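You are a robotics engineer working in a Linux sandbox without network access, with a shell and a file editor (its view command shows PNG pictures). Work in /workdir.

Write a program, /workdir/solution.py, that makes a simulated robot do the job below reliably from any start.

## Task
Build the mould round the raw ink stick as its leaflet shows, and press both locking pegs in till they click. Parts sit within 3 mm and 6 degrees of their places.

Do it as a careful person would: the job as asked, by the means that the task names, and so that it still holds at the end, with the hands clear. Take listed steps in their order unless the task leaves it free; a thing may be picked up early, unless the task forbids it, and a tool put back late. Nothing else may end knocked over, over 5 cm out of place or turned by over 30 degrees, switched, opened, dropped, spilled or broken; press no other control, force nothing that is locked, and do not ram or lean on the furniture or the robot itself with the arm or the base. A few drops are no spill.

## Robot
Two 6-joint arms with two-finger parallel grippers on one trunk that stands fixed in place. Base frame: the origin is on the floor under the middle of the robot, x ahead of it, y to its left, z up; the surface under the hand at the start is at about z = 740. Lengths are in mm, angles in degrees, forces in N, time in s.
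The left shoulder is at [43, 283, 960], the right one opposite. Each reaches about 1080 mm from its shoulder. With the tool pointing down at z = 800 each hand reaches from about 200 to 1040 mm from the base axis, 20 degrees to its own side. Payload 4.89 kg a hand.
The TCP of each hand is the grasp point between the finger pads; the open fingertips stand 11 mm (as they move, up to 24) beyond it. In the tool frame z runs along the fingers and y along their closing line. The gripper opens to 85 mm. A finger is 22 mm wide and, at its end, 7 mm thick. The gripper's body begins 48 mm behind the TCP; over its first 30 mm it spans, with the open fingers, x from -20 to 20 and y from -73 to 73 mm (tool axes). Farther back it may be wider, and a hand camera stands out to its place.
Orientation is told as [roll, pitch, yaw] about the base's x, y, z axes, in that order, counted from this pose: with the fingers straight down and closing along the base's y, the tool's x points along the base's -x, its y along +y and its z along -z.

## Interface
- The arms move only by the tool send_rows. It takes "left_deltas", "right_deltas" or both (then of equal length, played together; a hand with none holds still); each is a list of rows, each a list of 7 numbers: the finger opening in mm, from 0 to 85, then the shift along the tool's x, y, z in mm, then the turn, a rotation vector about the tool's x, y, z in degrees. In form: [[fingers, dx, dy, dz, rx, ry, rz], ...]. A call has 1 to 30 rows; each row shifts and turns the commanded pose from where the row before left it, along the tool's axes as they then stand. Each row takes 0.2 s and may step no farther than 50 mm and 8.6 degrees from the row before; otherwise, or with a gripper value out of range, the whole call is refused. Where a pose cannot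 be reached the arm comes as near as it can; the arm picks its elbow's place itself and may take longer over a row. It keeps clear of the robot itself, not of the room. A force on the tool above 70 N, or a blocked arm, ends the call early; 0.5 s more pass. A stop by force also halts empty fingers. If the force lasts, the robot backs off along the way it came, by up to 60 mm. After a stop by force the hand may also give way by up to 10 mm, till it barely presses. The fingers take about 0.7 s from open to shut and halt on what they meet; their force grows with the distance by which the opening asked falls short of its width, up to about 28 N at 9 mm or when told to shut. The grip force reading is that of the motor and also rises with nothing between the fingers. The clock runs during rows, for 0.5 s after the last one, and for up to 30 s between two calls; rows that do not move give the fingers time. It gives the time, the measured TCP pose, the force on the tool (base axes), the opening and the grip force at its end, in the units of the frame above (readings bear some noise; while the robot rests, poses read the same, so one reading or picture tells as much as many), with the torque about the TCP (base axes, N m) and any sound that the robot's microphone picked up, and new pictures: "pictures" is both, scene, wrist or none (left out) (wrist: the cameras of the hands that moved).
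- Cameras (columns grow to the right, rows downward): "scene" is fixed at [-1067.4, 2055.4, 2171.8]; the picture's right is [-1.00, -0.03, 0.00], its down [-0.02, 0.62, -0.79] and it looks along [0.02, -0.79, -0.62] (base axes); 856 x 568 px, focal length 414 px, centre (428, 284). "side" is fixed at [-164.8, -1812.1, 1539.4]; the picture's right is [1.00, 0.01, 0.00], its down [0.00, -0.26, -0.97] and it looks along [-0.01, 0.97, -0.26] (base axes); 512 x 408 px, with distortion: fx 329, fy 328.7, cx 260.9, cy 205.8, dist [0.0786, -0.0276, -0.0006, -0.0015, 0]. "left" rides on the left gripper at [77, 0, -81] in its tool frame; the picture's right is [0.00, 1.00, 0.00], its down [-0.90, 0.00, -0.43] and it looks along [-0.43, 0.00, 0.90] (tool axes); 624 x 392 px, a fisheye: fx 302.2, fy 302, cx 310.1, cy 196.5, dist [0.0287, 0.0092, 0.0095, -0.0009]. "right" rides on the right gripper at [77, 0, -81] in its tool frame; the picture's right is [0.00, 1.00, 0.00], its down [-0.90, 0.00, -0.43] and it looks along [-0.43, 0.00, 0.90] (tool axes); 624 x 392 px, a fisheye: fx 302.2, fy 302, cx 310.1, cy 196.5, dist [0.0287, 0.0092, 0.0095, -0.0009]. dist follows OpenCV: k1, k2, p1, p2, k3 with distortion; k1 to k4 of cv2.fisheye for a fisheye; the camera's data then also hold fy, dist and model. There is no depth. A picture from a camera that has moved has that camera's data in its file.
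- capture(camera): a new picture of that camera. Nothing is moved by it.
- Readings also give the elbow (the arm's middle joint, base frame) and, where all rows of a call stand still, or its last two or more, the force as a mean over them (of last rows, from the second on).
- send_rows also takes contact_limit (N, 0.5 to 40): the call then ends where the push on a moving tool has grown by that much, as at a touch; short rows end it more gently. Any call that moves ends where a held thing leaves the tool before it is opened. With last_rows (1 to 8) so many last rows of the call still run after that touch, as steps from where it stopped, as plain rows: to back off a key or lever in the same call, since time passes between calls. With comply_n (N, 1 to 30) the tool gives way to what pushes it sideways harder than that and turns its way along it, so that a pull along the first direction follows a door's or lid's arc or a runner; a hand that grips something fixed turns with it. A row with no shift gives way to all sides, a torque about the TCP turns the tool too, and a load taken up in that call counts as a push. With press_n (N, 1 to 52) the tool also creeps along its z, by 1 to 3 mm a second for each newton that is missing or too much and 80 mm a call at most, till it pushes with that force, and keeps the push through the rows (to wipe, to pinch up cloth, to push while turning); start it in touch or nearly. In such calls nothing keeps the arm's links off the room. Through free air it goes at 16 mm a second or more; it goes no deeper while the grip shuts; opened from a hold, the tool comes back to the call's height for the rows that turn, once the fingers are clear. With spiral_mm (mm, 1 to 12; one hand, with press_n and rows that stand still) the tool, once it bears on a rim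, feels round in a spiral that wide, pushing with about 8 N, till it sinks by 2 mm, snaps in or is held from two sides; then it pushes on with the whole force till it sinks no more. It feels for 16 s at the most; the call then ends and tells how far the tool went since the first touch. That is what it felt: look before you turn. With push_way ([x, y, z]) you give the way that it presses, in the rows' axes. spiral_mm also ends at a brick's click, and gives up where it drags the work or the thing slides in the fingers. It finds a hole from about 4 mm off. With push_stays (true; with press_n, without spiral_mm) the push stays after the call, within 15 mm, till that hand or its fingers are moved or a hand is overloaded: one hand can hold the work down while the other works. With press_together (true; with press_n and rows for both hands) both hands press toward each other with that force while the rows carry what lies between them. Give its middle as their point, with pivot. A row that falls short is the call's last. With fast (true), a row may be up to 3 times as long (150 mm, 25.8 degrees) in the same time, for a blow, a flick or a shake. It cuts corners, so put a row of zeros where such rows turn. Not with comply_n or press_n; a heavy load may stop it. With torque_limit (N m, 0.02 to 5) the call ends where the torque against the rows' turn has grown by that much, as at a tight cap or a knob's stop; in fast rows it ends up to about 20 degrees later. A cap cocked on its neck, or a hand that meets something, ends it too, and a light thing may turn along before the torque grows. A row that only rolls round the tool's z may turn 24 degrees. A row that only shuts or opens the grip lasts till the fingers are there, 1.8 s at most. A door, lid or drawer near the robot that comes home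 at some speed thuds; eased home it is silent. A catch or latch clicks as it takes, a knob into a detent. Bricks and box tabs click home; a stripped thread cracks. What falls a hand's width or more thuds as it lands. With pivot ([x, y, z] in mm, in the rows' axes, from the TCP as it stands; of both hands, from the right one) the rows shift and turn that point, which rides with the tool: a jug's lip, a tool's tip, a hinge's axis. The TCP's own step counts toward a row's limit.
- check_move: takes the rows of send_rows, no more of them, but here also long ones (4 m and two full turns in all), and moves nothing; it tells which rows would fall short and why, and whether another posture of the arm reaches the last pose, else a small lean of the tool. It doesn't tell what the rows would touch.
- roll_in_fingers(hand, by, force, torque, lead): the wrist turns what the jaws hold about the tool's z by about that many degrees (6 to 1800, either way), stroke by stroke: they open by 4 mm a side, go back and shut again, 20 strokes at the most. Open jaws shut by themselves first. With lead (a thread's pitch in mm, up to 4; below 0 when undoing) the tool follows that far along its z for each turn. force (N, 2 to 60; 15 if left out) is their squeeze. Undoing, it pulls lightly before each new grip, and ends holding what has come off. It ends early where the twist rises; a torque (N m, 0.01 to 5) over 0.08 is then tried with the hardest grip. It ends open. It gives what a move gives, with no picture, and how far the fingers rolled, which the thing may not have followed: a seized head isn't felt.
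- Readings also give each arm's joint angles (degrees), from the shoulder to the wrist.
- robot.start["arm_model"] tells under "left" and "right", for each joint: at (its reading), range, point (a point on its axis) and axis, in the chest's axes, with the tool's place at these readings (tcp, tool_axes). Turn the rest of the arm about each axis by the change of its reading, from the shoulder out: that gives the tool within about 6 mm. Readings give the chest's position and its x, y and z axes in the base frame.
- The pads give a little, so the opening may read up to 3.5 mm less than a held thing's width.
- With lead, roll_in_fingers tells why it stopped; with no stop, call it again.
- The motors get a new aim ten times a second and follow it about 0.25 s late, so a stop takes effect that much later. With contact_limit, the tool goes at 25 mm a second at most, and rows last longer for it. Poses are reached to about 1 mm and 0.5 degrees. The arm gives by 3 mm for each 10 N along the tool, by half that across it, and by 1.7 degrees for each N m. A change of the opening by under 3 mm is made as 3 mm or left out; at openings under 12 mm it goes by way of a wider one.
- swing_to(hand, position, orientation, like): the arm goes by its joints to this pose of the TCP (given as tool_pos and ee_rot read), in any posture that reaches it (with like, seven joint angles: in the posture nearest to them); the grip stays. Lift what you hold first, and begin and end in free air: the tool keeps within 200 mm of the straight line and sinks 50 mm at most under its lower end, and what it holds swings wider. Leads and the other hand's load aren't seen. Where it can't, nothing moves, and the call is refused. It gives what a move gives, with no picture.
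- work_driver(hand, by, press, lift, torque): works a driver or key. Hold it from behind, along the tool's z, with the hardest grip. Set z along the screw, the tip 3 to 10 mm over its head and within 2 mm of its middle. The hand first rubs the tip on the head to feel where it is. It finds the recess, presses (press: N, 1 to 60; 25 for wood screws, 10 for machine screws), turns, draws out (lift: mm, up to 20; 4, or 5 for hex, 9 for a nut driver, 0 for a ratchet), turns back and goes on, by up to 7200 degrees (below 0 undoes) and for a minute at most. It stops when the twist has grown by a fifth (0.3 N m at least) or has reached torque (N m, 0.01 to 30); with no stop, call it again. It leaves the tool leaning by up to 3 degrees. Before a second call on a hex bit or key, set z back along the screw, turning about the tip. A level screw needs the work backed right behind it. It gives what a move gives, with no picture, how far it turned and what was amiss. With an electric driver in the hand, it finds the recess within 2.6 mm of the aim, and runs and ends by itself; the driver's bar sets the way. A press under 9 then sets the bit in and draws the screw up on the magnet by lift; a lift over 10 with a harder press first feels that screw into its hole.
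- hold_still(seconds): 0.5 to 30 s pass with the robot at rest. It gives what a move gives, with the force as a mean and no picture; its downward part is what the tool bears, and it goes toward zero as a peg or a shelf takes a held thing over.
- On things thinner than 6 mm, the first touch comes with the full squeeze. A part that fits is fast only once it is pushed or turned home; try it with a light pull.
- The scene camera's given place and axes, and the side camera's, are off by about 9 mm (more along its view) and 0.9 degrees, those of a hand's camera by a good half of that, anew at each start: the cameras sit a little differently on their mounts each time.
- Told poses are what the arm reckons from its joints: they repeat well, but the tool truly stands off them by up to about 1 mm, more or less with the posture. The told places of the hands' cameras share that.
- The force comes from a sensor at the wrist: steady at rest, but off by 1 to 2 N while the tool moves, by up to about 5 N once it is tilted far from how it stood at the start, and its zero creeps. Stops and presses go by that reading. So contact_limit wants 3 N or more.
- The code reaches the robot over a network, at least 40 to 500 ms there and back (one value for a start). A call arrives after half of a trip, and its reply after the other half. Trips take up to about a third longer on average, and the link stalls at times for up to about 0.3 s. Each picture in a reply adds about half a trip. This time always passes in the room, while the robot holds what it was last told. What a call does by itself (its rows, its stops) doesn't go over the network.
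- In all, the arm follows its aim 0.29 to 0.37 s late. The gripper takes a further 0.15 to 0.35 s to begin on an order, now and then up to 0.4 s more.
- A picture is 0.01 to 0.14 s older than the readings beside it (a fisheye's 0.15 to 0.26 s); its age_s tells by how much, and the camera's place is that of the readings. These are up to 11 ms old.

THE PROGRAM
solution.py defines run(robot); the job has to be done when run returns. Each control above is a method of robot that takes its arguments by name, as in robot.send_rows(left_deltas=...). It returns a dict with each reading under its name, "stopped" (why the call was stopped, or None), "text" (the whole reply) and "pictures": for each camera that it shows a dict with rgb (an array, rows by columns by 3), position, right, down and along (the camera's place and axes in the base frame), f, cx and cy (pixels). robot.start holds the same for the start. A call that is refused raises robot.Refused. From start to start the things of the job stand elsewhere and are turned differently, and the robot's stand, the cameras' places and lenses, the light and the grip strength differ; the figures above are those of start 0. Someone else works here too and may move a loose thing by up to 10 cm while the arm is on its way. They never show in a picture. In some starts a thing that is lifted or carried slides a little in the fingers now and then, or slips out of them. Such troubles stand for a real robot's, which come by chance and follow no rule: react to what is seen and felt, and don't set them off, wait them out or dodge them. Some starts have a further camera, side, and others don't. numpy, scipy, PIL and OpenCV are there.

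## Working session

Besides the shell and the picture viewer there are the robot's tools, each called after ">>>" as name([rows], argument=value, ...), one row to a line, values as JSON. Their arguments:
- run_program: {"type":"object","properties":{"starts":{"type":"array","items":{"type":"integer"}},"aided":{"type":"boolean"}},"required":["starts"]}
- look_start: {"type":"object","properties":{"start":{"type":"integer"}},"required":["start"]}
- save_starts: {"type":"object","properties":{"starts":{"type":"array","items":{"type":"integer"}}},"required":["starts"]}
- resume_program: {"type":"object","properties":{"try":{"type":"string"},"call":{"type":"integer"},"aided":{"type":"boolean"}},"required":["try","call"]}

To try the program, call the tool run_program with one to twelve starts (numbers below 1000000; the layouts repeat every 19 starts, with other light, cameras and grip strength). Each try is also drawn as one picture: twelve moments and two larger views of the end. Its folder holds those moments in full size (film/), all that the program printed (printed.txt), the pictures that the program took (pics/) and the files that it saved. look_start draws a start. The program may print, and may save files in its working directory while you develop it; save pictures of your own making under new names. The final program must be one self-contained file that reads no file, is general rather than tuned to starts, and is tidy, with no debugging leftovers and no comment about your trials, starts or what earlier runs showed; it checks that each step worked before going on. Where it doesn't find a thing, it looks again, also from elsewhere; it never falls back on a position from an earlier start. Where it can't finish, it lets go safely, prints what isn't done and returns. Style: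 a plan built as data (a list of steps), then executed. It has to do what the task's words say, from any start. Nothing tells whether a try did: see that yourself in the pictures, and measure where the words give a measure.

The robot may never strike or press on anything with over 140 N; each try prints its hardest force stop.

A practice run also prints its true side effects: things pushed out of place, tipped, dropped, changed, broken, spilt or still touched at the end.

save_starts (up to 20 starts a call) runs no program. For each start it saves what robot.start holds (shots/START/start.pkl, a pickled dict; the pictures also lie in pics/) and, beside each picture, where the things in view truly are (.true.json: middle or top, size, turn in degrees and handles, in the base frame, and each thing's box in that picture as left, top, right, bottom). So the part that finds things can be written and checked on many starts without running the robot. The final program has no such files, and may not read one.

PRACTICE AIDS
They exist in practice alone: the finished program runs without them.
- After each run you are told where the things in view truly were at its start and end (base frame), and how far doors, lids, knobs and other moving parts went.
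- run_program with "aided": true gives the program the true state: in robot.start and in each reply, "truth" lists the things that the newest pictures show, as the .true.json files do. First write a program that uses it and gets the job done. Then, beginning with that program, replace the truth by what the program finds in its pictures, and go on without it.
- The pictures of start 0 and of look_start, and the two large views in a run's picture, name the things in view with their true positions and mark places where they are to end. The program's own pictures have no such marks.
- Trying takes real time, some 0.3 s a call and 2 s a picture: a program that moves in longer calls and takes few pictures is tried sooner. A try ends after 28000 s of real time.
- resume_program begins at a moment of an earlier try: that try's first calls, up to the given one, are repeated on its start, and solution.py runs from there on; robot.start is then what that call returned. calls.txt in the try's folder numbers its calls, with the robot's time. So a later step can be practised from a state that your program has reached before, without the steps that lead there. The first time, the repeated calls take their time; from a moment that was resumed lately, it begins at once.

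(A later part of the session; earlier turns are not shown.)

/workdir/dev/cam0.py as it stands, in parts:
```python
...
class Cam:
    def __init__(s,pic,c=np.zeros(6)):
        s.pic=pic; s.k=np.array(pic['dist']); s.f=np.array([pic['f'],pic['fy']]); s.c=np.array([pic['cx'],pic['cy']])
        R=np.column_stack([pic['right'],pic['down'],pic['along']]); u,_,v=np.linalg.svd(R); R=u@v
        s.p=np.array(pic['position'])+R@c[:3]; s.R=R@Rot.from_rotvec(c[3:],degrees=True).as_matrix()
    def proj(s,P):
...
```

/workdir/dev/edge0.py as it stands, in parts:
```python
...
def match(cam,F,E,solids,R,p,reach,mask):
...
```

View /workdir/view/a.png

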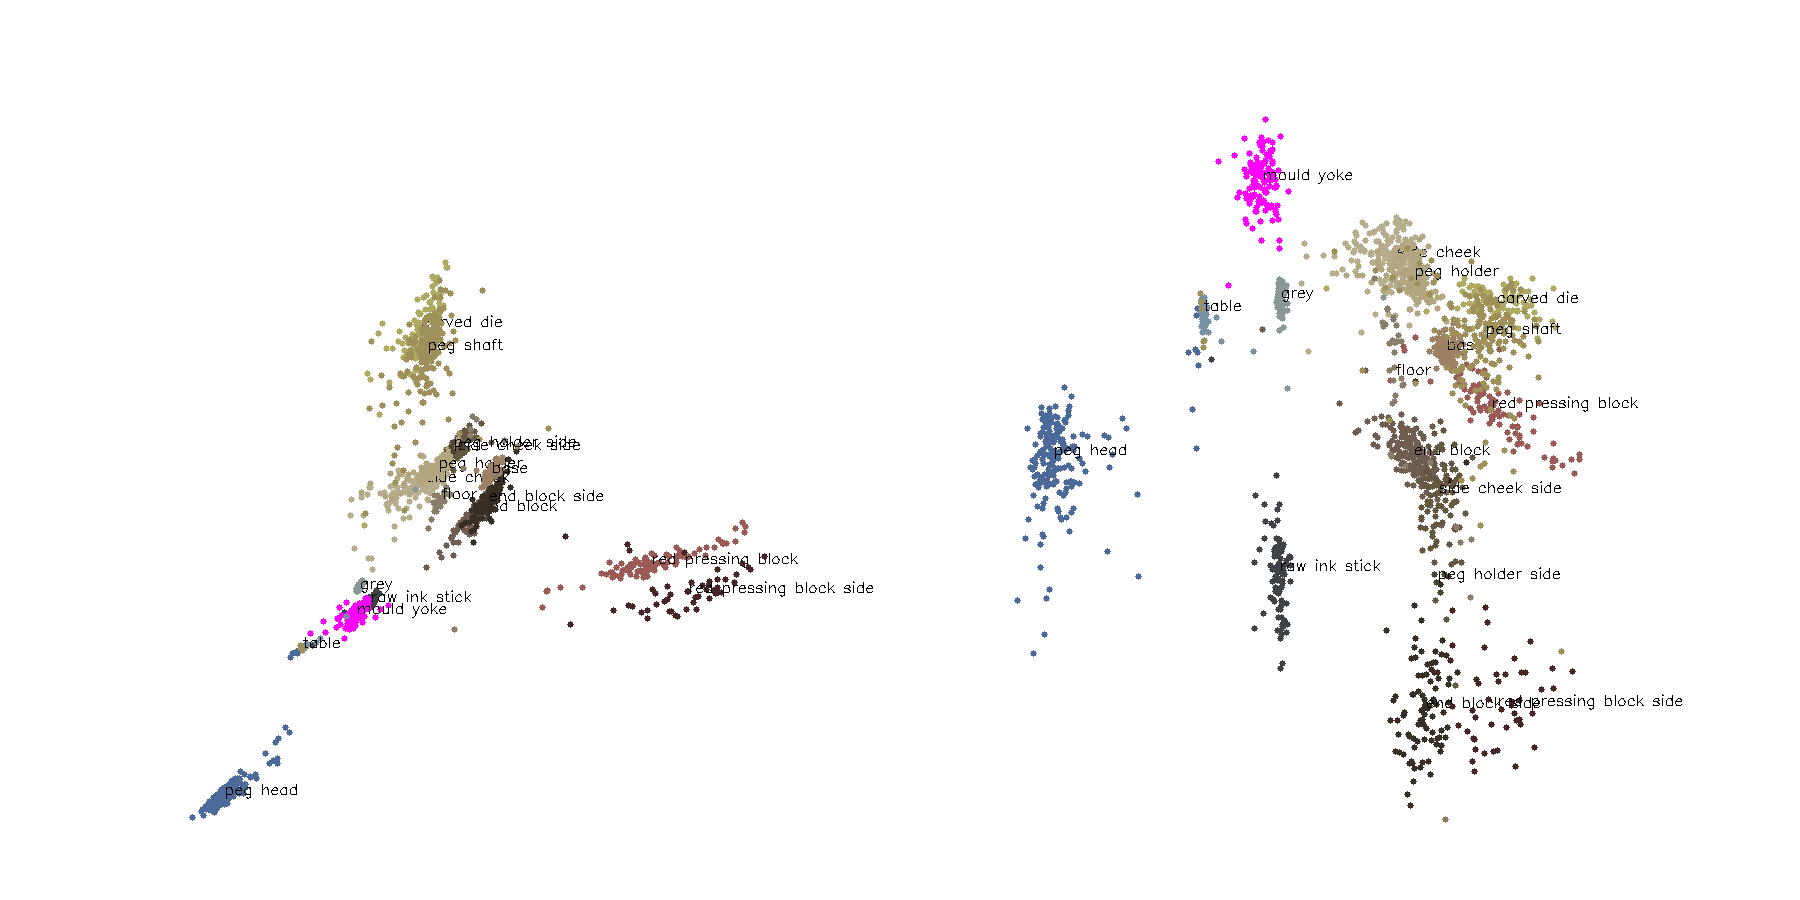

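```bash
cd /workdir; mkdir -p src; cat > src/1_geometry.py <<'E'
"""Builds the ink stick mould in the order of its leaflet and locks it with the two pegs.

Each hand camera is first calibrated on the mould's base. Every part is then found by its colour,
measured by fitting its edges, measured again in the fingers, and lowered into its seat by touch.
Lengths are in mm, angles in degrees. A pose is a 4 x 4 matrix. A hand's frame has its origin at
the TCP, z from the fingers to the wrist, y along the closing line and the camera towards -x.
"""
import itertools
from dataclasses import dataclass, field

import cv2
import numpy as np
from numpy.linalg import inv, norm
from scipy.spatial import ConvexHull
from scipy.spatial.transform import Rotation

TABLE = 740.0
WORK_AREA = ((430.0, 980.0), (-520.0, 520.0))


class Setback(Exception):
    """A move or a check failed; the step may be tried again."""


# ---------------------------------------------------------------- geometry

def frame(position=(0, 0, 0), rpy=(0, 0, 0)):
    pose = np.eye(4)
    pose[:3, :3] = Rotation.from_euler("xyz", rpy, degrees=True).as_matrix()
    pose[:3, 3] = position
    return pose


def angles(pose):
    """Roll, pitch and yaw of a pose."""
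    m = pose[:3, :3]
    return np.degrees([np.arctan2(m[2, 1], m[2, 2]), np.arctan2(-m[2, 0], np.hypot(m[2, 1], m[2, 2])),
                       np.arctan2(m[1, 0], m[0, 0])])


def turn_of(pose):
    return Rotation.from_matrix(pose[:3, :3]).as_rotvec(degrees=True)


def apply(pose, points):
    return np.asarray(points, float) @ pose[:3, :3].T + pose[:3, 3]


def raised(pose, height):
    return frame((0, 0, height)) @ pose


def apart(a, b):
    return norm(a[:3, 3] - b[:3, 3])


def box(size, centre=(0, 0, 0)):
    return np.array(list(itertools.product((-0.5, 0.5), repeat=3))) * size + centre


def bevelled_box(size, bevel):
    return np.vstack([box(np.array(size) - 2 * bevel * (1 - axis)) for axis in np.eye(3)])


def turned_solid(profile):
    """Corners of a body of revolution about x, from its (x, radius) pairs."""
    around = np.radians(np.arange(0, 360, 15))
    return np.array([(x, r * np.cos(a), r * np.sin(a)) for x, r in profile for a in around])


def box_skin(size, centre, pitch):
    """Points that cover the faces of a box."""
    axes = [np.linspace(-0.5, 0.5, max(2, int(np.ceil(s / pitch)) + 1)) for s in size]
    grid = np.stack(np.meshgrid(*axes), -1).reshape(-1, 3)
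    return grid[np.abs(grid).max(1) > 0.499] * size + centre


def box_distance(pose, size, points):
    """Signed distance of points from a box."""
    over = np.abs(apply(inv(pose), points)) - np.array(size) / 2
    return norm(np.maximum(over, 0), axis=1) + np.minimum(over.max(1), 0)


class Shape:
    """Convex solids and flat circles, with points along their edges to be sought in pictures."""

    def __init__(self, solids, circles=(), pitch=2.5):
        self.corners = np.vstack(solids)
        self.planes, rows = [], []
        for corners in solids:
            hull = ConvexHull(corners)
            self.planes.append(np.unique(hull.equations.round(5), axis=0))
            normals = hull.equations[:, :3]
            for face, neighbours in enumerate(hull.neighbors):
                for opposite, other in enumerate(neighbours):
                    if other > face and normals[face] @ normals[other] < 0.9999:
                        a, b = corners[np.delete(hull.simplices[face], opposite)]
                        count = max(1, round(norm(b - a) / pitch))
                        rows += [np.r_[a + (b - a) * (i + 0.5) / count, (b - a) / norm(b - a),
                                       normals[face], normals[other]] for i in range(count)]
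        for x, y, z, radius in circles:
            up = np.sign(z) or 1.0
            for a in np.linspace(0, 2 * np.pi, 16, endpoint=False):
                c, s = np.cos(a), np.sin(a)
                rows.append([x + radius * c, y + radius * s, z, -s, c, 0, 0, 0, up, 0, 0, up])
        self.points, self.tangents, self.normals_a, self.normals_b = np.split(np.array(rows), 4, axis=1)
        agree = (self.normals_a * self.normals_b).sum(1)
        self.sharp = (agree < 0.3) | (agree > 0.9999)

    def hides(self, points, eye):
        """Which points the shape hides from the eye (all in the shape's frame)."""
        way = eye - points
        way /= norm(way, axis=1, keepdims=True)
        hidden = np.zeros(len(points), bool)
        for planes in self.planes:
            slope = way @ planes[:, :3].T + 1e-9
            crossing = -(points @ planes[:, :3].T + planes[:, 3]) / slope
            enter = np.where(slope < 0, crossing, 0).max(1).clip(0)
            leave = np.where(slope > 0, crossing, np.inf).min(1)
            hidden |= leave > enter + 1.5
        return hidden

    def outline(self, eye):
        """Indices of the edge points that show as edges from the eye (in the shape's frame)."""
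        way = eye - self.points
        way /= norm(way, axis=1, keepdims=True)
        a, b = (way * self.normals_a).sum(1), (way * self.normals_b).sum(1)
        front, back = np.maximum(a, b), np.minimum(a, b)
        index = np.nonzero(np.where(self.sharp, front > 0.15, (front > 0) & (back <= 0)))[0]
        return index[~self.hides(self.points[index], eye)]


# ---------------------------------------------------------------- the things

@dataclass(eq=False)
class Kind:
    """A sort of thing. Its frame lies in its middle, with x along it and z up."""
    name: str
    size: tuple
    colour: str
    shape: Shape
    count: int = 1
    bite: float = 9.0    # how far the fingertips reach down its sides
    turns: tuple = (0, 180)    # turns about z that leave it looking the same


def drilled(name, size, colour, holes, radius, **more):
    circles = [(x, 0, side * size[2] / 2, radius) for x in holes for side in (-1, 1)]
    return Kind(name, size, colour, Shape([box(size)], circles), **more)


SIDES = (-1, 1)
POST_AT, POST_TOP, LIP_TOP, PLATE = 83.0, 43.0, 50.0, (223.4, 89.3, 20.0)

# The base's frame lies in the middle of the plate's upper face.
BASE = Kind("base", PLATE, "copper", Shape(
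    [box(PLATE, (0, 0, -10))]
    + [box((25.7, 37.3, POST_TOP), (s * POST_AT, 0, POST_TOP / 2)) for s in SIDES]
    + [box((25.7, 4.85, 7), (s * POST_AT, t * 16.25, 46.4)) for s in SIDES for t in SIDES],
    [(s * POST_AT, 0, POST_TOP, 4.2) for s in SIDES]
    + [(s * 102, t * 33.95, 1.0, 3.8) for s in SIDES for t in SIDES], pitch=3.5))
DIE = Kind("carved die", (80, 24, 12), "yellow", Shape([box((79.8, 23.9, 12))]))
END = drilled("end block", (24, 24, 28), "brown", (0,), 3.35, count=2, turns=(0, 90, 180, 270))
CHEEK = drilled("side cheek", (130, 16, 28), "pale", (-45, 45), 3.25, count=2, bite=12.0)
INK = Kind("ink stick", (77, 22, 12), "black", Shape([bevelled_box((77, 22, 12), 1.2)]), bite=6.5)
RED = Kind("pressing block", (80, 24, 18), "red", Shape([bevelled_box((80, 24, 18), 0.8)]), bite=11.0)
YOKE = drilled("yoke", (192, 26, 12), "white", (-POST_AT, POST_AT), 4.5)
HOLDER = drilled("peg holder", (100, 44, 32), "pale", (-26, 26), 4.4)
PEG = Kind("locking peg", (44, 19, 19), "blue", Shape(
    [turned_solid([(-22, 7), (-19, 9.5), (-5, 9.5), (-4, 8.5)]),
     turned_solid([(-4, 3.8), (20, 3.8), (22, 2.3)])], pitch=1.5), count=2, turns=(0,))
LOOSE_KINDS = (HOLDER, DIE, END, CHEEK, INK, RED, YOKE, PEG)


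@dataclass(eq=False)
class Thing:
    kind: Kind
    pose: np.ndarray
    score: float = 1.0
    failed_grasps: list = field(default_factory=list)


# ---------------------------------------------------------------- the gripper

def tip_length(opening):
    """How far the fingertips stand beyond the TCP; they swing on links of 57.5 mm."""
    return np.sqrt(57.5 ** 2 - (opening / 2 - 5.7) ** 2) - 33.4


def finger_boxes(opening):
    """(size, centre) of boxes round the pads, knuckles and links, in the hand's frame."""
    half, tip = opening / 2, -tip_length(opening)
    spans = [(22, half, half + 7.5, tip, tip + 38), (24, half + 4, half + 15, tip + 17, tip + 45),
             (30, half + 1, half + 31, tip + 40, tip + 58),
             (40, min(half, 8), max(half + 31, 60), tip + 52, 55)]
    return [((width, outer - inner, top - foot), (0, side * (inner + outer) / 2, (foot + top) / 2))
            for width, inner, outer, foot, top in spans for side in SIDES]


def gripper_skin(opening):
    """Points that cover the fingers, the gripper's body and the camera, in the hand's frame."""
    body = [((42, 140, 30), (0, 0, 63)), ((78, 130, 30), (0, 0, 93)), ((84, 84, 100), (0, 0, 158)),
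            ((64, 70, 56), (-74, 0, 92))]
    return np.vstack([box_skin(size, centre, 5) for size, centre in finger_boxes(opening)]
                     + [box_skin(size, centre, 12) for size, centre in body])

E
cat > src/2_vision.py <<'E'

# ---------------------------------------------------------------- vision

# Colours as log(R/G), log(G/B) and log brightness, relative to the table: lit from above, then shaded.
COLOURS = {
    "table": [(0.0, 0.0, 0.0), (0.03, 0.02, -0.35), (0.03, 0.0, -0.75), (0.13, 0.14, -0.05),
              (0.13, 0.14, -0.35)],
    "white": [(0.13, 0.09, 0.35)],
    "black": [(0.16, 0.11, -0.8), (0.16, 0.11, -1.3)],
    "pale": [(0.29, 0.38, 0.12), (0.35, 0.45, -0.55)],
    "copper": [(0.43, 0.40, -0.13), (0.48, 0.44, -0.75)],
    "brown": [(0.40, 0.31, -0.46), (0.42, 0.33, -1.15)],
    "yellow": [(0.28, 0.71, 0.0), (0.30, 0.85, -0.7)],
    "red": [(0.78, 0.19, -0.3), (0.88, 0.14, -1.1)],
    "blue": [(-0.12, -0.26, -0.3), (-0.14, -0.30, -0.8)],
}
COLOUR_SCALE = np.array([1.0, 1.0, 0.35])
GRID = 2.0
GRID_X, GRID_Y = (np.arange(low, high, GRID) for low, high in WORK_AREA)


def table_grid(height):
    return np.stack([*np.meshgrid(GRID_X, GRID_Y, indexing="ij"),
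                     np.full((len(GRID_X), len(GRID_Y)), height)], -1)


def sample(image, pixels, mode=cv2.INTER_LINEAR):
    """The image's values at a two-dimensional array of pixel places; 0 outside."""
    return cv2.remap(image, pixels.astype(np.float32), None, mode)


class View:
    """A picture of a hand camera, with the hand's pose and the correction of the camera's mount."""

    def __init__(self, picture, hand, opening, mount):
        self.hand, self.opening = hand, opening
        self.focal = np.array([picture["f"], picture["fy"]], float)
        self.centre = np.array([picture["cx"], picture["cy"]], float)
        self.lens = np.array(picture["dist"], float)
        axes = np.column_stack([picture["right"], picture["down"], picture["along"]])
        self.told = frame(picture["position"], Rotation.from_matrix(axes).as_euler("xyz", degrees=True))
        self.image = cv2.GaussianBlur(picture["rgb"].astype(np.float32), (0, 0), 0.6) + 4
        self.remount(mount)
        self.image *= 150 / self.table_colour()
        logs = np.log(cv2.GaussianBlur(self.image, (0, 0), 0.6) / 150)
        red, green, blue = np.moveaxis(logs, 2, 0)
        tone = np.dstack([red - green, green - blue, logs.mean(2)]) * COLOUR_SCALE
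        shades = [(name, i, shade) for name, row in COLOURS.items() for i, shade in enumerate(row)]
        misfit = np.array([((tone - shade * COLOUR_SCALE) ** 2).sum(2) for _, _, shade in shades], np.float32)
        like = np.exp((misfit.min(0) - misfit) / 0.006)
        self.lit = {name: like[k].astype(np.float16) for k, (name, i, _) in enumerate(shades) if i == 0}
        self.any_shade = {name: like[[n == name for n, _, _ in shades]].max(0).astype(np.float16)
                          for name in COLOURS}

    def remount(self, mount):
        self.camera = self.told @ mount
        self.eye = self.camera[:3, 3]
        height, width = self.image.shape[:2]
        covered = np.ones((height, width), np.uint8)
        covered[3:-3, 3:-3] = 0
        for size, centre in finger_boxes(self.opening):
            pixels = self.project(apply(self.hand, box_skin(size, centre, 10)))
            cv2.fillConvexPoly(covered, cv2.convexHull(pixels.round().astype(np.int32)), 1)
        self.clear = 1 - cv2.dilate(covered, np.ones((5, 5), np.uint8))

    def table_colour(self):
        pixels = self.project(table_grid(TABLE)[10::2, 100:-60:2]).reshape(-1, 2)
        pixels = np.unique(pixels[self.shows(pixels)].round().astype(int), axis=0)
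        colours = self.image[pixels[:, 1], pixels[:, 0]] if len(pixels) > 300 else self.image[self.clear > 0]
        blueness = np.log(colours[:, 2] / colours[:, 0])
        bluish = colours[np.abs(blueness - np.percentile(blueness, 88)) < 0.07]
        return np.median(bluish[bluish.sum(1) >= np.median(bluish.sum(1))], axis=0)

    def pixels(self, points):
        """Pixel places of points given in the camera's frame."""
        radius = np.hypot(points[..., 0], points[..., 1]) + 1e-9
        angle = np.arctan2(radius, points[..., 2])
        bent = angle * np.polyval([*self.lens[::-1], 1], np.minimum(angle, 1.5) ** 2)
        return points[..., :2] * (bent / radius)[..., None] * self.focal + self.centre

    def project(self, points):
        return self.pixels(apply(inv(self.camera), points))

    def shows(self, pixels):
        height, width = self.clear.shape
        columns, rows = np.moveaxis(pixels.round().astype(int), -1, 0)
        return self.clear[rows.clip(0, height - 1), columns.clip(0, width - 1)] > 0

    def likeness(self, colour, pixels, lit=False):
        """How like the colour the picture is at these places, from 0 to 1; 0 where it is covered."""
        layer = (self.lit if lit else self.any_shade)[colour].astype(np.float32) * self.clear
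        return sample(layer, pixels.reshape(-1, *pixels.shape[-2:])).reshape(pixels.shape[:-1])

    def unhidden(self, points, others):
        seen = np.ones(len(points), bool)
        for other in others:
            back = inv(other.pose)
            seen &= ~other.kind.shape.hides(apply(back, points), apply(back, self.eye))
        return seen

    def edges(self, shape, pose, others):
        """The shape's edge points in sight, their pixels, the edges' normals there, and their share."""
        index = shape.outline(apply(inv(pose), self.eye))
        total = max(1, len(index))
        points = apply(pose, shape.points[index])
        index = index[self.shows(self.project(points)) & self.unhidden(points, others)]
        points = shape.points[index]
        pixels = self.project(apply(pose, points))
        along = self.project(apply(pose, points + 0.1 * shape.tangents[index])) - pixels
        normals = along[:, ::-1] * (1, -1) / (norm(along, axis=1, keepdims=True) + 1e-9)
        return points, pixels, normals, len(index) / total

    def nearest_edges(self, pixels, normals, reach):
        """Offset along each normal to the strongest edge within reach, and that edge's strength."""
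        if not len(pixels):
            return np.zeros(0), np.zeros(0)
        half = int(np.ceil(2 * reach)) + 3
        steps = np.arange(-half, half + 1) / 2
        lines = pixels[:, None] + steps[:, None] * normals[:, None]
        along = (normals[:, ::-1] * (1, -1))[:, None]
        profile = sum(sample(self.image, lines + side * along, cv2.INTER_CUBIC) for side in (-1, 0, 1)) / 3
        slope = norm(profile[:, 2:] - profile[:, :-2], axis=2)
        before, here, after, steps = slope[:, :-2], slope[:, 1:-1], slope[:, 2:], steps[2:-2]
        merit = here * np.exp(-0.5 * (steps / reach) ** 2) * (here >= np.maximum(before, after))
        rows, best = np.arange(len(pixels)), merit.argmax(1)
        a, b, c = before[rows, best], here[rows, best], after[rows, best]
        offset = steps[best] + np.clip(0.25 * (a - c) / (a - 2 * b + c - 1e-6), -0.25, 0.25)
        return offset, b * (merit.max(1) > 0)

    def scale(self, pose):
        """Pixels for each mm at a pose."""
        return self.focal[0] / norm(pose[:3, 3] - self.eye)


def fit_edges(views, shape, poses_at, start, spread, reaches, others=()):
    """Adjusts the unknowns till the shape's edges lie on those of the pictures.

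    poses_at(unknowns) gives the shape's pose in each camera's frame; spread tells how far each
    unknown may be expected to lie from start; reaches are the widths of the searches in mm.
    """
    unknowns, spread = np.array(start, float), np.array(spread, float)
    for reach in reaches:
        matches = []
        for view, pose in zip(views, poses_at(unknowns)):
            pose = view.camera @ pose
            width = max(1.5, reach * view.scale(pose))
            points, pixels, normals, _ = view.edges(shape, pose, others)
            offset, strength = view.nearest_edges(pixels, normals, width)
            matches.append((points, pixels + offset[:, None] * normals, normals,
                            np.clip(strength / 30, 0, 1) * (strength > 6), np.full(len(points), width / 3)))
        trust, tolerance = (np.concatenate([match[k] for match in matches]) for k in (3, 4))

        def misses(values):
            return np.concatenate([((view.pixels(apply(pose, points)) - found) * normals).sum(1)
                                   for view, pose, (points, found, normals, _, _)
                                   in zip(views, poses_at(values), matches)])

        miss = misses(unknowns)
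        slopes = np.column_stack([(misses(unknowns + 0.01 * step) - miss) / 0.01
                                  for step in np.eye(len(unknowns))])
        change = np.zeros(len(unknowns))
        for slack in (3, 2, 1, 1):
            weight = trust / (1 + ((miss + slopes @ change) / (slack * tolerance)) ** 2)
            change = -np.linalg.solve(slopes.T * weight @ slopes + np.diag(spread ** -2),
                                      slopes.T * weight @ miss + (unknowns - start) / spread ** 2)
        unknowns += change
    return unknowns


def fit_pose(views, kind, guess, spread, reaches, others=(), axes=np.eye(3)):
    """The pose near the guess that fits best; spread is along and about the given axes."""
    pivot = np.eye(4)
    pivot[:3, :3], pivot[:3, 3] = axes, guess[:3, 3]
    rest, backs = inv(pivot) @ guess, [inv(view.camera) for view in views]

    def pose_at(values):
        return pivot @ frame(values[:3], values[3:]) @ rest

    return pose_at(fit_edges(views, kind.shape, lambda values: [back @ pose_at(values) for back in backs],
                             np.zeros(6), spread, reaches, others))


def face_marks(kind, attitude):
    """Points on and just outside a thing's upper face, and the colours of the former.

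    They are given from its middle, for the thing resting in this attitude, with its height.
    """
    size = np.abs(attitude[:3, :3]) @ kind.size
    if kind is PEG and size[2] < 30:
        inside = [(x, y) for x in (-17, -12, -7) for y in (-5, 0, 5)] + [(x, 0) for x in range(0, 20, 3)]
        outside = [(x, y) for x in (-17, -9) for y in (-15, 15)] + [(-27, 0), (2, 8), (2, -8)]
        colours, top = ["blue"] * 9 + ["yellow"] * 7, 2.0
    else:
        skin = box_skin((size[0] + 9, size[1] + 9, 0), (0, 0, 0), 7)[:, :2]
        outside = np.unique(skin[(np.abs(skin) > size[:2] / 2 + 4).any(1)], axis=0)
        inside = list(itertools.product(*(np.linspace(2.5 - s / 2, s / 2 - 2.5, int(np.clip(s / 8, 4, 12)))
                                          for s in size[:2])))
        colours, top = [kind.colour] * len(inside), 0.0 if kind is BASE else size[2] / 2
    inside, outside = (np.c_[points, np.full(len(points), top)] for points in (inside, outside))
    return inside, outside, np.array(colours), size[2] if kind is BASE else size[2] / 2


def agreement(view, kind, pose, others=()):
    """How well the picture bears out a pose: the shares of edges found, of colour, and in sight."""
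    _, pixels, normals, in_sight = view.edges(kind.shape, pose, others)
    if len(pixels) < 12:
        return 0.0, 0.0, 0.0
    offset, strength = view.nearest_edges(pixels, normals, max(2.0, 1.2 * view.scale(pose)))
    found = np.mean((np.abs(offset) < max(0.9, 0.6 * view.scale(pose))) & (strength > 8))
    points, colours = surface_marks(kind, apply(inv(pose), view.eye))
    points = apply(pose, points)
    pixels = view.project(points)
    seen = view.shows(pixels) & view.unhidden(points, others)
    like = np.zeros(len(points))
    for colour in set(colours):
        like[colours == colour] = view.likeness(colour, pixels[colours == colour])
    return found, like[seen].mean() if seen.any() else 0.0, in_sight


def surface_marks(kind, eye):
    """Points on the faces that are turned to the eye (in the thing's frame), and their colours."""
    if kind is PEG:
        across = np.r_[0, eye[1:]] / (norm(eye[1:]) + 1e-9)
        along = np.r_[np.linspace(-18, -6, 7), np.linspace(4, 19, 7)]
        points = np.outer(along, (1, 0, 0)) + np.outer(np.where(along < 0, 9.5, 3.8), across)
        return points, np.where(along < 0, "blue", "yellow")
    size = np.array(kind.size, float)
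    centre = np.array([0, 0, -size[2] / 2 * (kind is BASE)])
    facing = np.abs(eye - centre) / norm(eye - centre) * size.prod() / size
    faces = []
    for axis in np.nonzero(facing > 0.5 * facing.max())[0]:
        normal = np.eye(3)[axis] * np.sign((eye - centre)[axis])
        faces.append(box_skin((size - 5) * (normal == 0), centre + normal * size / 2, 6))
    points = np.vstack(faces)
    return points, np.full(len(points), kind.colour)


def rough_places(view, kind, attitude, floor, others):
    """Poses at which the picture has a patch of the thing's colour and outline, the best first."""
    inside, outside, colours, height = face_marks(kind, attitude)
    grid = table_grid(floor + height + inside[0, 2])
    pixels = view.project(grid)
    margin = int(max(kind.size) / 2 / GRID) + 12
    layers = {colour: np.pad(view.likeness(colour, pixels, lit=kind is not PEG), margin)
              for colour in set(colours)}
    body = cv2.blur(sum(layers.values()), (5, 5))[margin:-margin, margin:-margin]
    cells = np.argwhere(body > 0.4)
    cells = cells[view.unhidden(grid[cells[:, 0], cells[:, 1]], others)]
    if len(cells) > 4000:
        cells = cells[(cells % 2 == 0).all(1)]
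    if not len(cells):
        return []

    def cover(colour, marks, yaw):
        spots = cells[:, None] + margin + (apply(frame(rpy=(0, 0, yaw)), marks)[:, :2] / GRID).round().astype(int)
        return layers[colour][spots[..., 0], spots[..., 1]].mean(1)

    yaws = np.arange(0, 360 if kind is PEG else 180, 4 if max(kind.size) > 90 else 9)
    scores = np.array([np.mean([cover(colour, inside[colours == colour], yaw) for colour in layers], axis=0)
                       - cover(kind.colour, outside, yaw) for yaw in yaws])
    best, places = scores.max(0), []
    while best.max() > 0.35 and len(places) < kind.count + 3:
        k = best.argmax()
        x, y, _ = grid[tuple(cells[k])]
        pose = frame((x, y, floor + height), (0, 0, yaws[scores[:, k].argmax()])) @ attitude
        places.append(pose)
        best[box_distance(pose, kind.size, np.c_[grid[cells[:, 0], cells[:, 1], :2],
                                                 np.full(len(cells), pose[2, 3])]) < 3] = 0
    return places


ON_TABLE = (5, 5, 0.3, 0.1, 0.1, 6)


def measure(view, kind, guess, others=(), spread=ON_TABLE, reaches=(4, 3, 2, 1, 0.5, 0.5)):
    """The thing near the guess, scored by how well the picture bears it out."""
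    pose = fit_pose([view], kind, guess, spread, reaches, others)
    found, colour, in_sight = agreement(view, kind, pose, others)
    return Thing(kind, pose, found * min(1.0, colour / 0.6) * min(1.0, in_sight / 0.6))


def detect(view, kind, floor, others=(), attitude=np.eye(4)):
    things = [measure(view, kind, pose, others) for pose in rough_places(view, kind, attitude, floor, others)]
    return sorted(things, key=lambda thing: -thing.score)


def slide_onto_edges(view, kind, guess, shifts, others=()):
    """Of the poses guess @ shift, the one whose edges lie on the most contrast."""
    points, _, normals, _ = view.edges(kind.shape, guess, others)
    if not len(points):
        return guess
    soft = cv2.GaussianBlur(view.image, (0, 0), 1.2)
    pixels = np.array([view.project(apply(guess @ shift, points)) for shift in shifts])
    contrast = norm(sample(soft, pixels + 1.5 * normals) - sample(soft, pixels - 1.5 * normals), axis=2)
    return guess @ shifts[(np.minimum(contrast, 40) * view.shows(pixels)).sum(1).argmax()]


def calibrate(views, mount, base):
    """The camera's mount and the base's pose that fit all views of the base at once."""
    backs = [inv(view.told) for view in views]

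    def unpack(values):
        return frame(values[:3], values[3:6]), frame(values[6:9], values[9:])

    def poses_at(values):
        correction, pose = unpack(values)
        return [inv(correction) @ back @ pose for back in backs]

    start = np.r_[mount[:3, 3], angles(mount), base[:3, 3], angles(base)]
    spread = (8, 8, 12, 1, 1, 1, 15, 15, 0.5, 0.1, 0.1, 4)
    mount, base = unpack(fit_edges(views, BASE.shape, poses_at, start, spread, (2, 1, 0.5, 0.5)))
    for view in views:
        view.remount(mount)
    return mount, base

E
```

```text
(no output)
```

```bash
cd /workdir && ls -la . src dev && cat src/1_geometry.py
```

```text
.:
total 48
drwxr-xr-x  9 agent agent 4096 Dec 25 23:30 .
drwxr-xr-x 22 root  root  4096 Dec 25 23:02 ..
drwxr-xr-x  2 agent agent 4096 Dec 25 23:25 dev
-rw-r--r--  1 agent agent  573 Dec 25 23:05 mont.py
drwxr-xr-x  2 agent agent 4096 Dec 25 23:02 pics
drwxr-xr-x  6 agent agent 4096 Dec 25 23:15 runs
drwxr-xr-x 61 agent agent 4096 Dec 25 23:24 shots
-rw-r--r--  1 agent agent 3392 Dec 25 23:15 solution.py
drwxr-xr-x  2 agent agent 4096 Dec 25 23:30 src
drwxr-xr-x  3 agent agent 4096 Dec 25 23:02 start0
drwxr-xr-x  2 agent agent 4096 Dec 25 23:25 view

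dev:
total 1116
drwxr-xr-x 2 agent agent    4096 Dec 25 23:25 .
drwxr-xr-x 9 agent agent    4096 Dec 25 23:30 ..
-rw-r--r-- 1 agent agent    1728 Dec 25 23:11 ba0.py
-rw-r--r-- 1 agent agent    1279 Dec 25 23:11 cam0.py
-rw-r--r-- 1 agent agent 1091913 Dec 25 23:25 cols.pkl
-rw-r--r-- 1 agent agent    4242 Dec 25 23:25 colstat.py
-rw-r--r-- 1 agent agent    3047 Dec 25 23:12 edge0.py
-rw-r--r-- 1 agent agent    3856 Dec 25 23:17 fit2.py
-rw-r--r-- 1 agent agent     848 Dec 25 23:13 fitbase.npy
-rw-r--r-- 1 agent agent    2496 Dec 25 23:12 fitbase.py
-rw-r--r-- 1 agent agent    1955 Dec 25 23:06 lib0.py
-rw-r--r-- 1 agent agent    1834 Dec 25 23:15 lib1.py

src:
total 36
drwxr-xr-x 2 agent agent  4096 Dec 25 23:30 .
drwxr-xr-x 9 agent agent  4096 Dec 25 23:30 ..
-rw-r--r-- 1 agent agent  8711 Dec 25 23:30 1_geometry.py
-rw-r--r-- 1 agent agent 16238 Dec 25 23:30 2_vision.py
"""Builds the ink stick mould in the order of its leaflet and locks it with the two pegs.

Each hand camera is first calibrated on the mould's base. Every part is then found by its colour,
measured by fitting its edges, measured again in the fingers, and lowered into its seat by touch.
Lengths are in mm, angles in degrees. A pose is a 4 x 4 matrix. A hand's frame has its origin at
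the TCP, z from the fingers to the wrist, y along the closing line and the camera towards -x.
"""
import itertools
from dataclasses import dataclass, field

import cv2
import numpy as np
from numpy.linalg import inv, norm
from scipy.spatial import ConvexHull
from scipy.spatial.transform import Rotation

TABLE = 740.0
WORK_AREA = ((430.0, 980.0), (-520.0, 520.0))


class Setback(Exception):
    """A move or a check failed; the step may be tried again."""


# ---------------------------------------------------------------- geometry

def frame(position=(0, 0, 0), rpy=(0, 0, 0)):
    pose = np.eye(4)
    pose[:3, :3] = Rotation.from_euler("xyz", rpy, degrees=True).as_matrix()
    pose[:3, 3] = position
    return pose


def angles(pose):
    """Roll, pitch and yaw of a pose."""
    m = pose[:3, :3]
    return np.degrees([np.arctan2(m[2, 1], m[2, 2]), np.arctan2(-m[2, 0], np.hypot(m[2, 1], m[2, 2])),
                       np.arctan2(m[1, 0], m[0, 0])])


def turn_of(pose):
    return Rotation.from_matrix(pose[:3, :3]).as_rotvec(degrees=True)


def apply(pose, points):
    return np.asarray(points, float) @ pose[:3, :3].T + pose[:3, 3]


def raised(pose, height):
    return frame((0, 0, height)) @ pose


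def apart(a, b):
    return norm(a[:3, 3] - b[:3, 3])


def box(size, centre=(0, 0, 0)):
    return np.array(list(itertools.product((-0.5, 0.5), repeat=3))) * size + centre


def bevelled_box(size, bevel):
    return np.vstack([box(np.array(size) - 2 * bevel * (1 - axis)) for axis in np.eye(3)])


def turned_solid(profile):
    """Corners of a body of revolution about x, from its (x, radius) pairs."""
    around = np.radians(np.arange(0, 360, 15))
    return np.array([(x, r * np.cos(a), r * np.sin(a)) for x, r in profile for a in around])


def box_skin(size, centre, pitch):
    """Points that cover the faces of a box."""
    axes = [np.linspace(-0.5, 0.5, max(2, int(np.ceil(s / pitch)) + 1)) for s in size]
    grid = np.stack(np.meshgrid(*axes), -1).reshape(-1, 3)
    return grid[np.abs(grid).max(1) > 0.499] * size + centre


def box_distance(pose, size, points):
    """Signed distance of points from a box."""
    over = np.abs(apply(inv(pose), points)) - np.array(size) / 2
    return norm(np.maximum(over, 0), axis=1) + np.minimum(over.max(1), 0)


class Shape:
    """Convex solids and flat circles, with points along their edges to be sought in pictures."""

    def __init__(self, solids, circles=(), pitch=2.5):
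        self.corners = np.vstack(solids)
        self.planes, rows = [], []
        for corners in solids:
            hull = ConvexHull(corners)
            self.planes.append(np.unique(hull.equations.round(5), axis=0))
            normals = hull.equations[:, :3]
            for face, neighbours in enumerate(hull.neighbors):
                for opposite, other in enumerate(neighbours):
                    if other > face and normals[face] @ normals[other] < 0.9999:
                        a, b = corners[np.delete(hull.simplices[face], opposite)]
                        count = max(1, round(norm(b - a) / pitch))
                        rows += [np.r_[a + (b - a) * (i + 0.5) / count, (b - a) / norm(b - a),
                                       normals[face], normals[other]] for i in range(count)]
        for x, y, z, radius in circles:
            up = np.sign(z) or 1.0
            for a in np.linspace(0, 2 * np.pi, 16, endpoint=False):
                c, s = np.cos(a), np.sin(a)
                rows.append([x + radius * c, y + radius * s, z, -s, c, 0, 0, 0, up, 0, 0, up])
        self.points, self.tangents, self.normals_a, self.normals_b = np.split(np.array(rows), 4, axis=1)
        agree = (self.normals_a * self.normals_b).sum(1)
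        self.sharp = (agree < 0.3) | (agree > 0.9999)

    def hides(self, points, eye):
        """Which points the shape hides from the eye (all in the shape's frame)."""
        way = eye - points
        way /= norm(way, axis=1, keepdims=True)
        hidden = np.zeros(len(points), bool)
        for planes in self.planes:
            slope = way @ planes[:, :3].T + 1e-9
            crossing = -(points @ planes[:, :3].T + planes[:, 3]) / slope
            enter = np.where(slope < 0, crossing, 0).max(1).clip(0)
            leave = np.where(slope > 0, crossing, np.inf).min(1)
            hidden |= leave > enter + 1.5
        return hidden

    def outline(self, eye):
        """Indices of the edge points that show as edges from the eye (in the shape's frame)."""
        way = eye - self.points
        way /= norm(way, axis=1, keepdims=True)
        a, b = (way * self.normals_a).sum(1), (way * self.normals_b).sum(1)
        front, back = np.maximum(a, b), np.minimum(a, b)
        index = np.nonzero(np.where(self.sharp, front > 0.15, (front > 0) & (back <= 0)))[0]
        return index[~self.hides(self.points[index], eye)]


# ---------------------------------------------------------------- the things

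@dataclass(eq=False)
class Kind:
    """A sort of thing. Its frame lies in its middle, with x along it and z up."""
    name: str
    size: tuple
    colour: str
    shape: Shape
    count: int = 1
    bite: float = 9.0    # how far the fingertips reach down its sides
    turns: tuple = (0, 180)    # turns about z that leave it looking the same


def drilled(name, size, colour, holes, radius, **more):
    circles = [(x, 0, side * size[2] / 2, radius) for x in holes for side in (-1, 1)]
    return Kind(name, size, colour, Shape([box(size)], circles), **more)


SIDES = (-1, 1)
POST_AT, POST_TOP, LIP_TOP, PLATE = 83.0, 43.0, 50.0, (223.4, 89.3, 20.0)

# The base's frame lies in the middle of the plate's upper face.
BASE = Kind("base", PLATE, "copper", Shape(
    [box(PLATE, (0, 0, -10))]
    + [box((25.7, 37.3, POST_TOP), (s * POST_AT, 0, POST_TOP / 2)) for s in SIDES]
    + [box((25.7, 4.85, 7), (s * POST_AT, t * 16.25, 46.4)) for s in SIDES for t in SIDES],
    [(s * POST_AT, 0, POST_TOP, 4.2) for s in SIDES]
    + [(s * 102, t * 33.95, 1.0, 3.8) for s in SIDES for t in SIDES], pitch=3.5))
DIE = Kind("carved die", (80, 24, 12), "yellow", Shape([box((79.8, 23.9, 12))]))
END = drilled("end block", (24, 24, 28), "brown", (0,), 3.35, count=2, turns=(0, 90, 180, 270))
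CHEEK = drilled("side cheek", (130, 16, 28), "pale", (-45, 45), 3.25, count=2, bite=12.0)
INK = Kind("ink stick", (77, 22, 12), "black", Shape([bevelled_box((77, 22, 12), 1.2)]), bite=6.5)
RED = Kind("pressing block", (80, 24, 18), "red", Shape([bevelled_box((80, 24, 18), 0.8)]), bite=11.0)
YOKE = drilled("yoke", (192, 26, 12), "white", (-POST_AT, POST_AT), 4.5)
HOLDER = drilled("peg holder", (100, 44, 32), "pale", (-26, 26), 4.4)
PEG = Kind("locking peg", (44, 19, 19), "blue", Shape(
    [turned_solid([(-22, 7), (-19, 9.5), (-5, 9.5), (-4, 8.5)]),
     turned_solid([(-4, 3.8), (20, 3.8), (22, 2.3)])], pitch=1.5), count=2, turns=(0,))
LOOSE_KINDS = (HOLDER, DIE, END, CHEEK, INK, RED, YOKE, PEG)


@dataclass(eq=False)
class Thing:
    kind: Kind
    pose: np.ndarray
    score: float = 1.0
    failed_grasps: list = field(default_factory=list)


# ---------------------------------------------------------------- the gripper

def tip_length(opening):
    """How far the fingertips stand beyond the TCP; they swing on links of 57.5 mm."""
    return np.sqrt(57.5 ** 2 - (opening / 2 - 5.7) ** 2) - 33.4


def finger_boxes(opening):
    """(size, centre) of boxes round the pads, knuckles and links, in the hand's frame."""
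    half, tip = opening / 2, -tip_length(opening)
    spans = [(22, half, half + 7.5, tip, tip + 38), (24, half + 4, half + 15, tip + 17, tip + 45),
             (30, half + 1, half + 31, tip + 40, tip + 58),
             (40, min(half, 8), max(half + 31, 60), tip + 52, 55)]
    return [((width, outer - inner, top - foot), (0, side * (inner + outer) / 2, (foot + top) / 2))
            for width, inner, outer, foot, top in spans for side in SIDES]


def gripper_skin(opening):
    """Points that cover the fingers, the gripper's body and the camera, in the hand's frame."""
    body = [((42, 140, 30), (0, 0, 63)), ((78, 130, 30), (0, 0, 93)), ((84, 84, 100), (0, 0, 158)),
            ((64, 70, 56), (-74, 0, 92))]
    return np.vstack([box_skin(size, centre, 5) for size, centre in finger_boxes(opening)]
                     + [box_skin(size, centre, 12) for size, centre in body])
```

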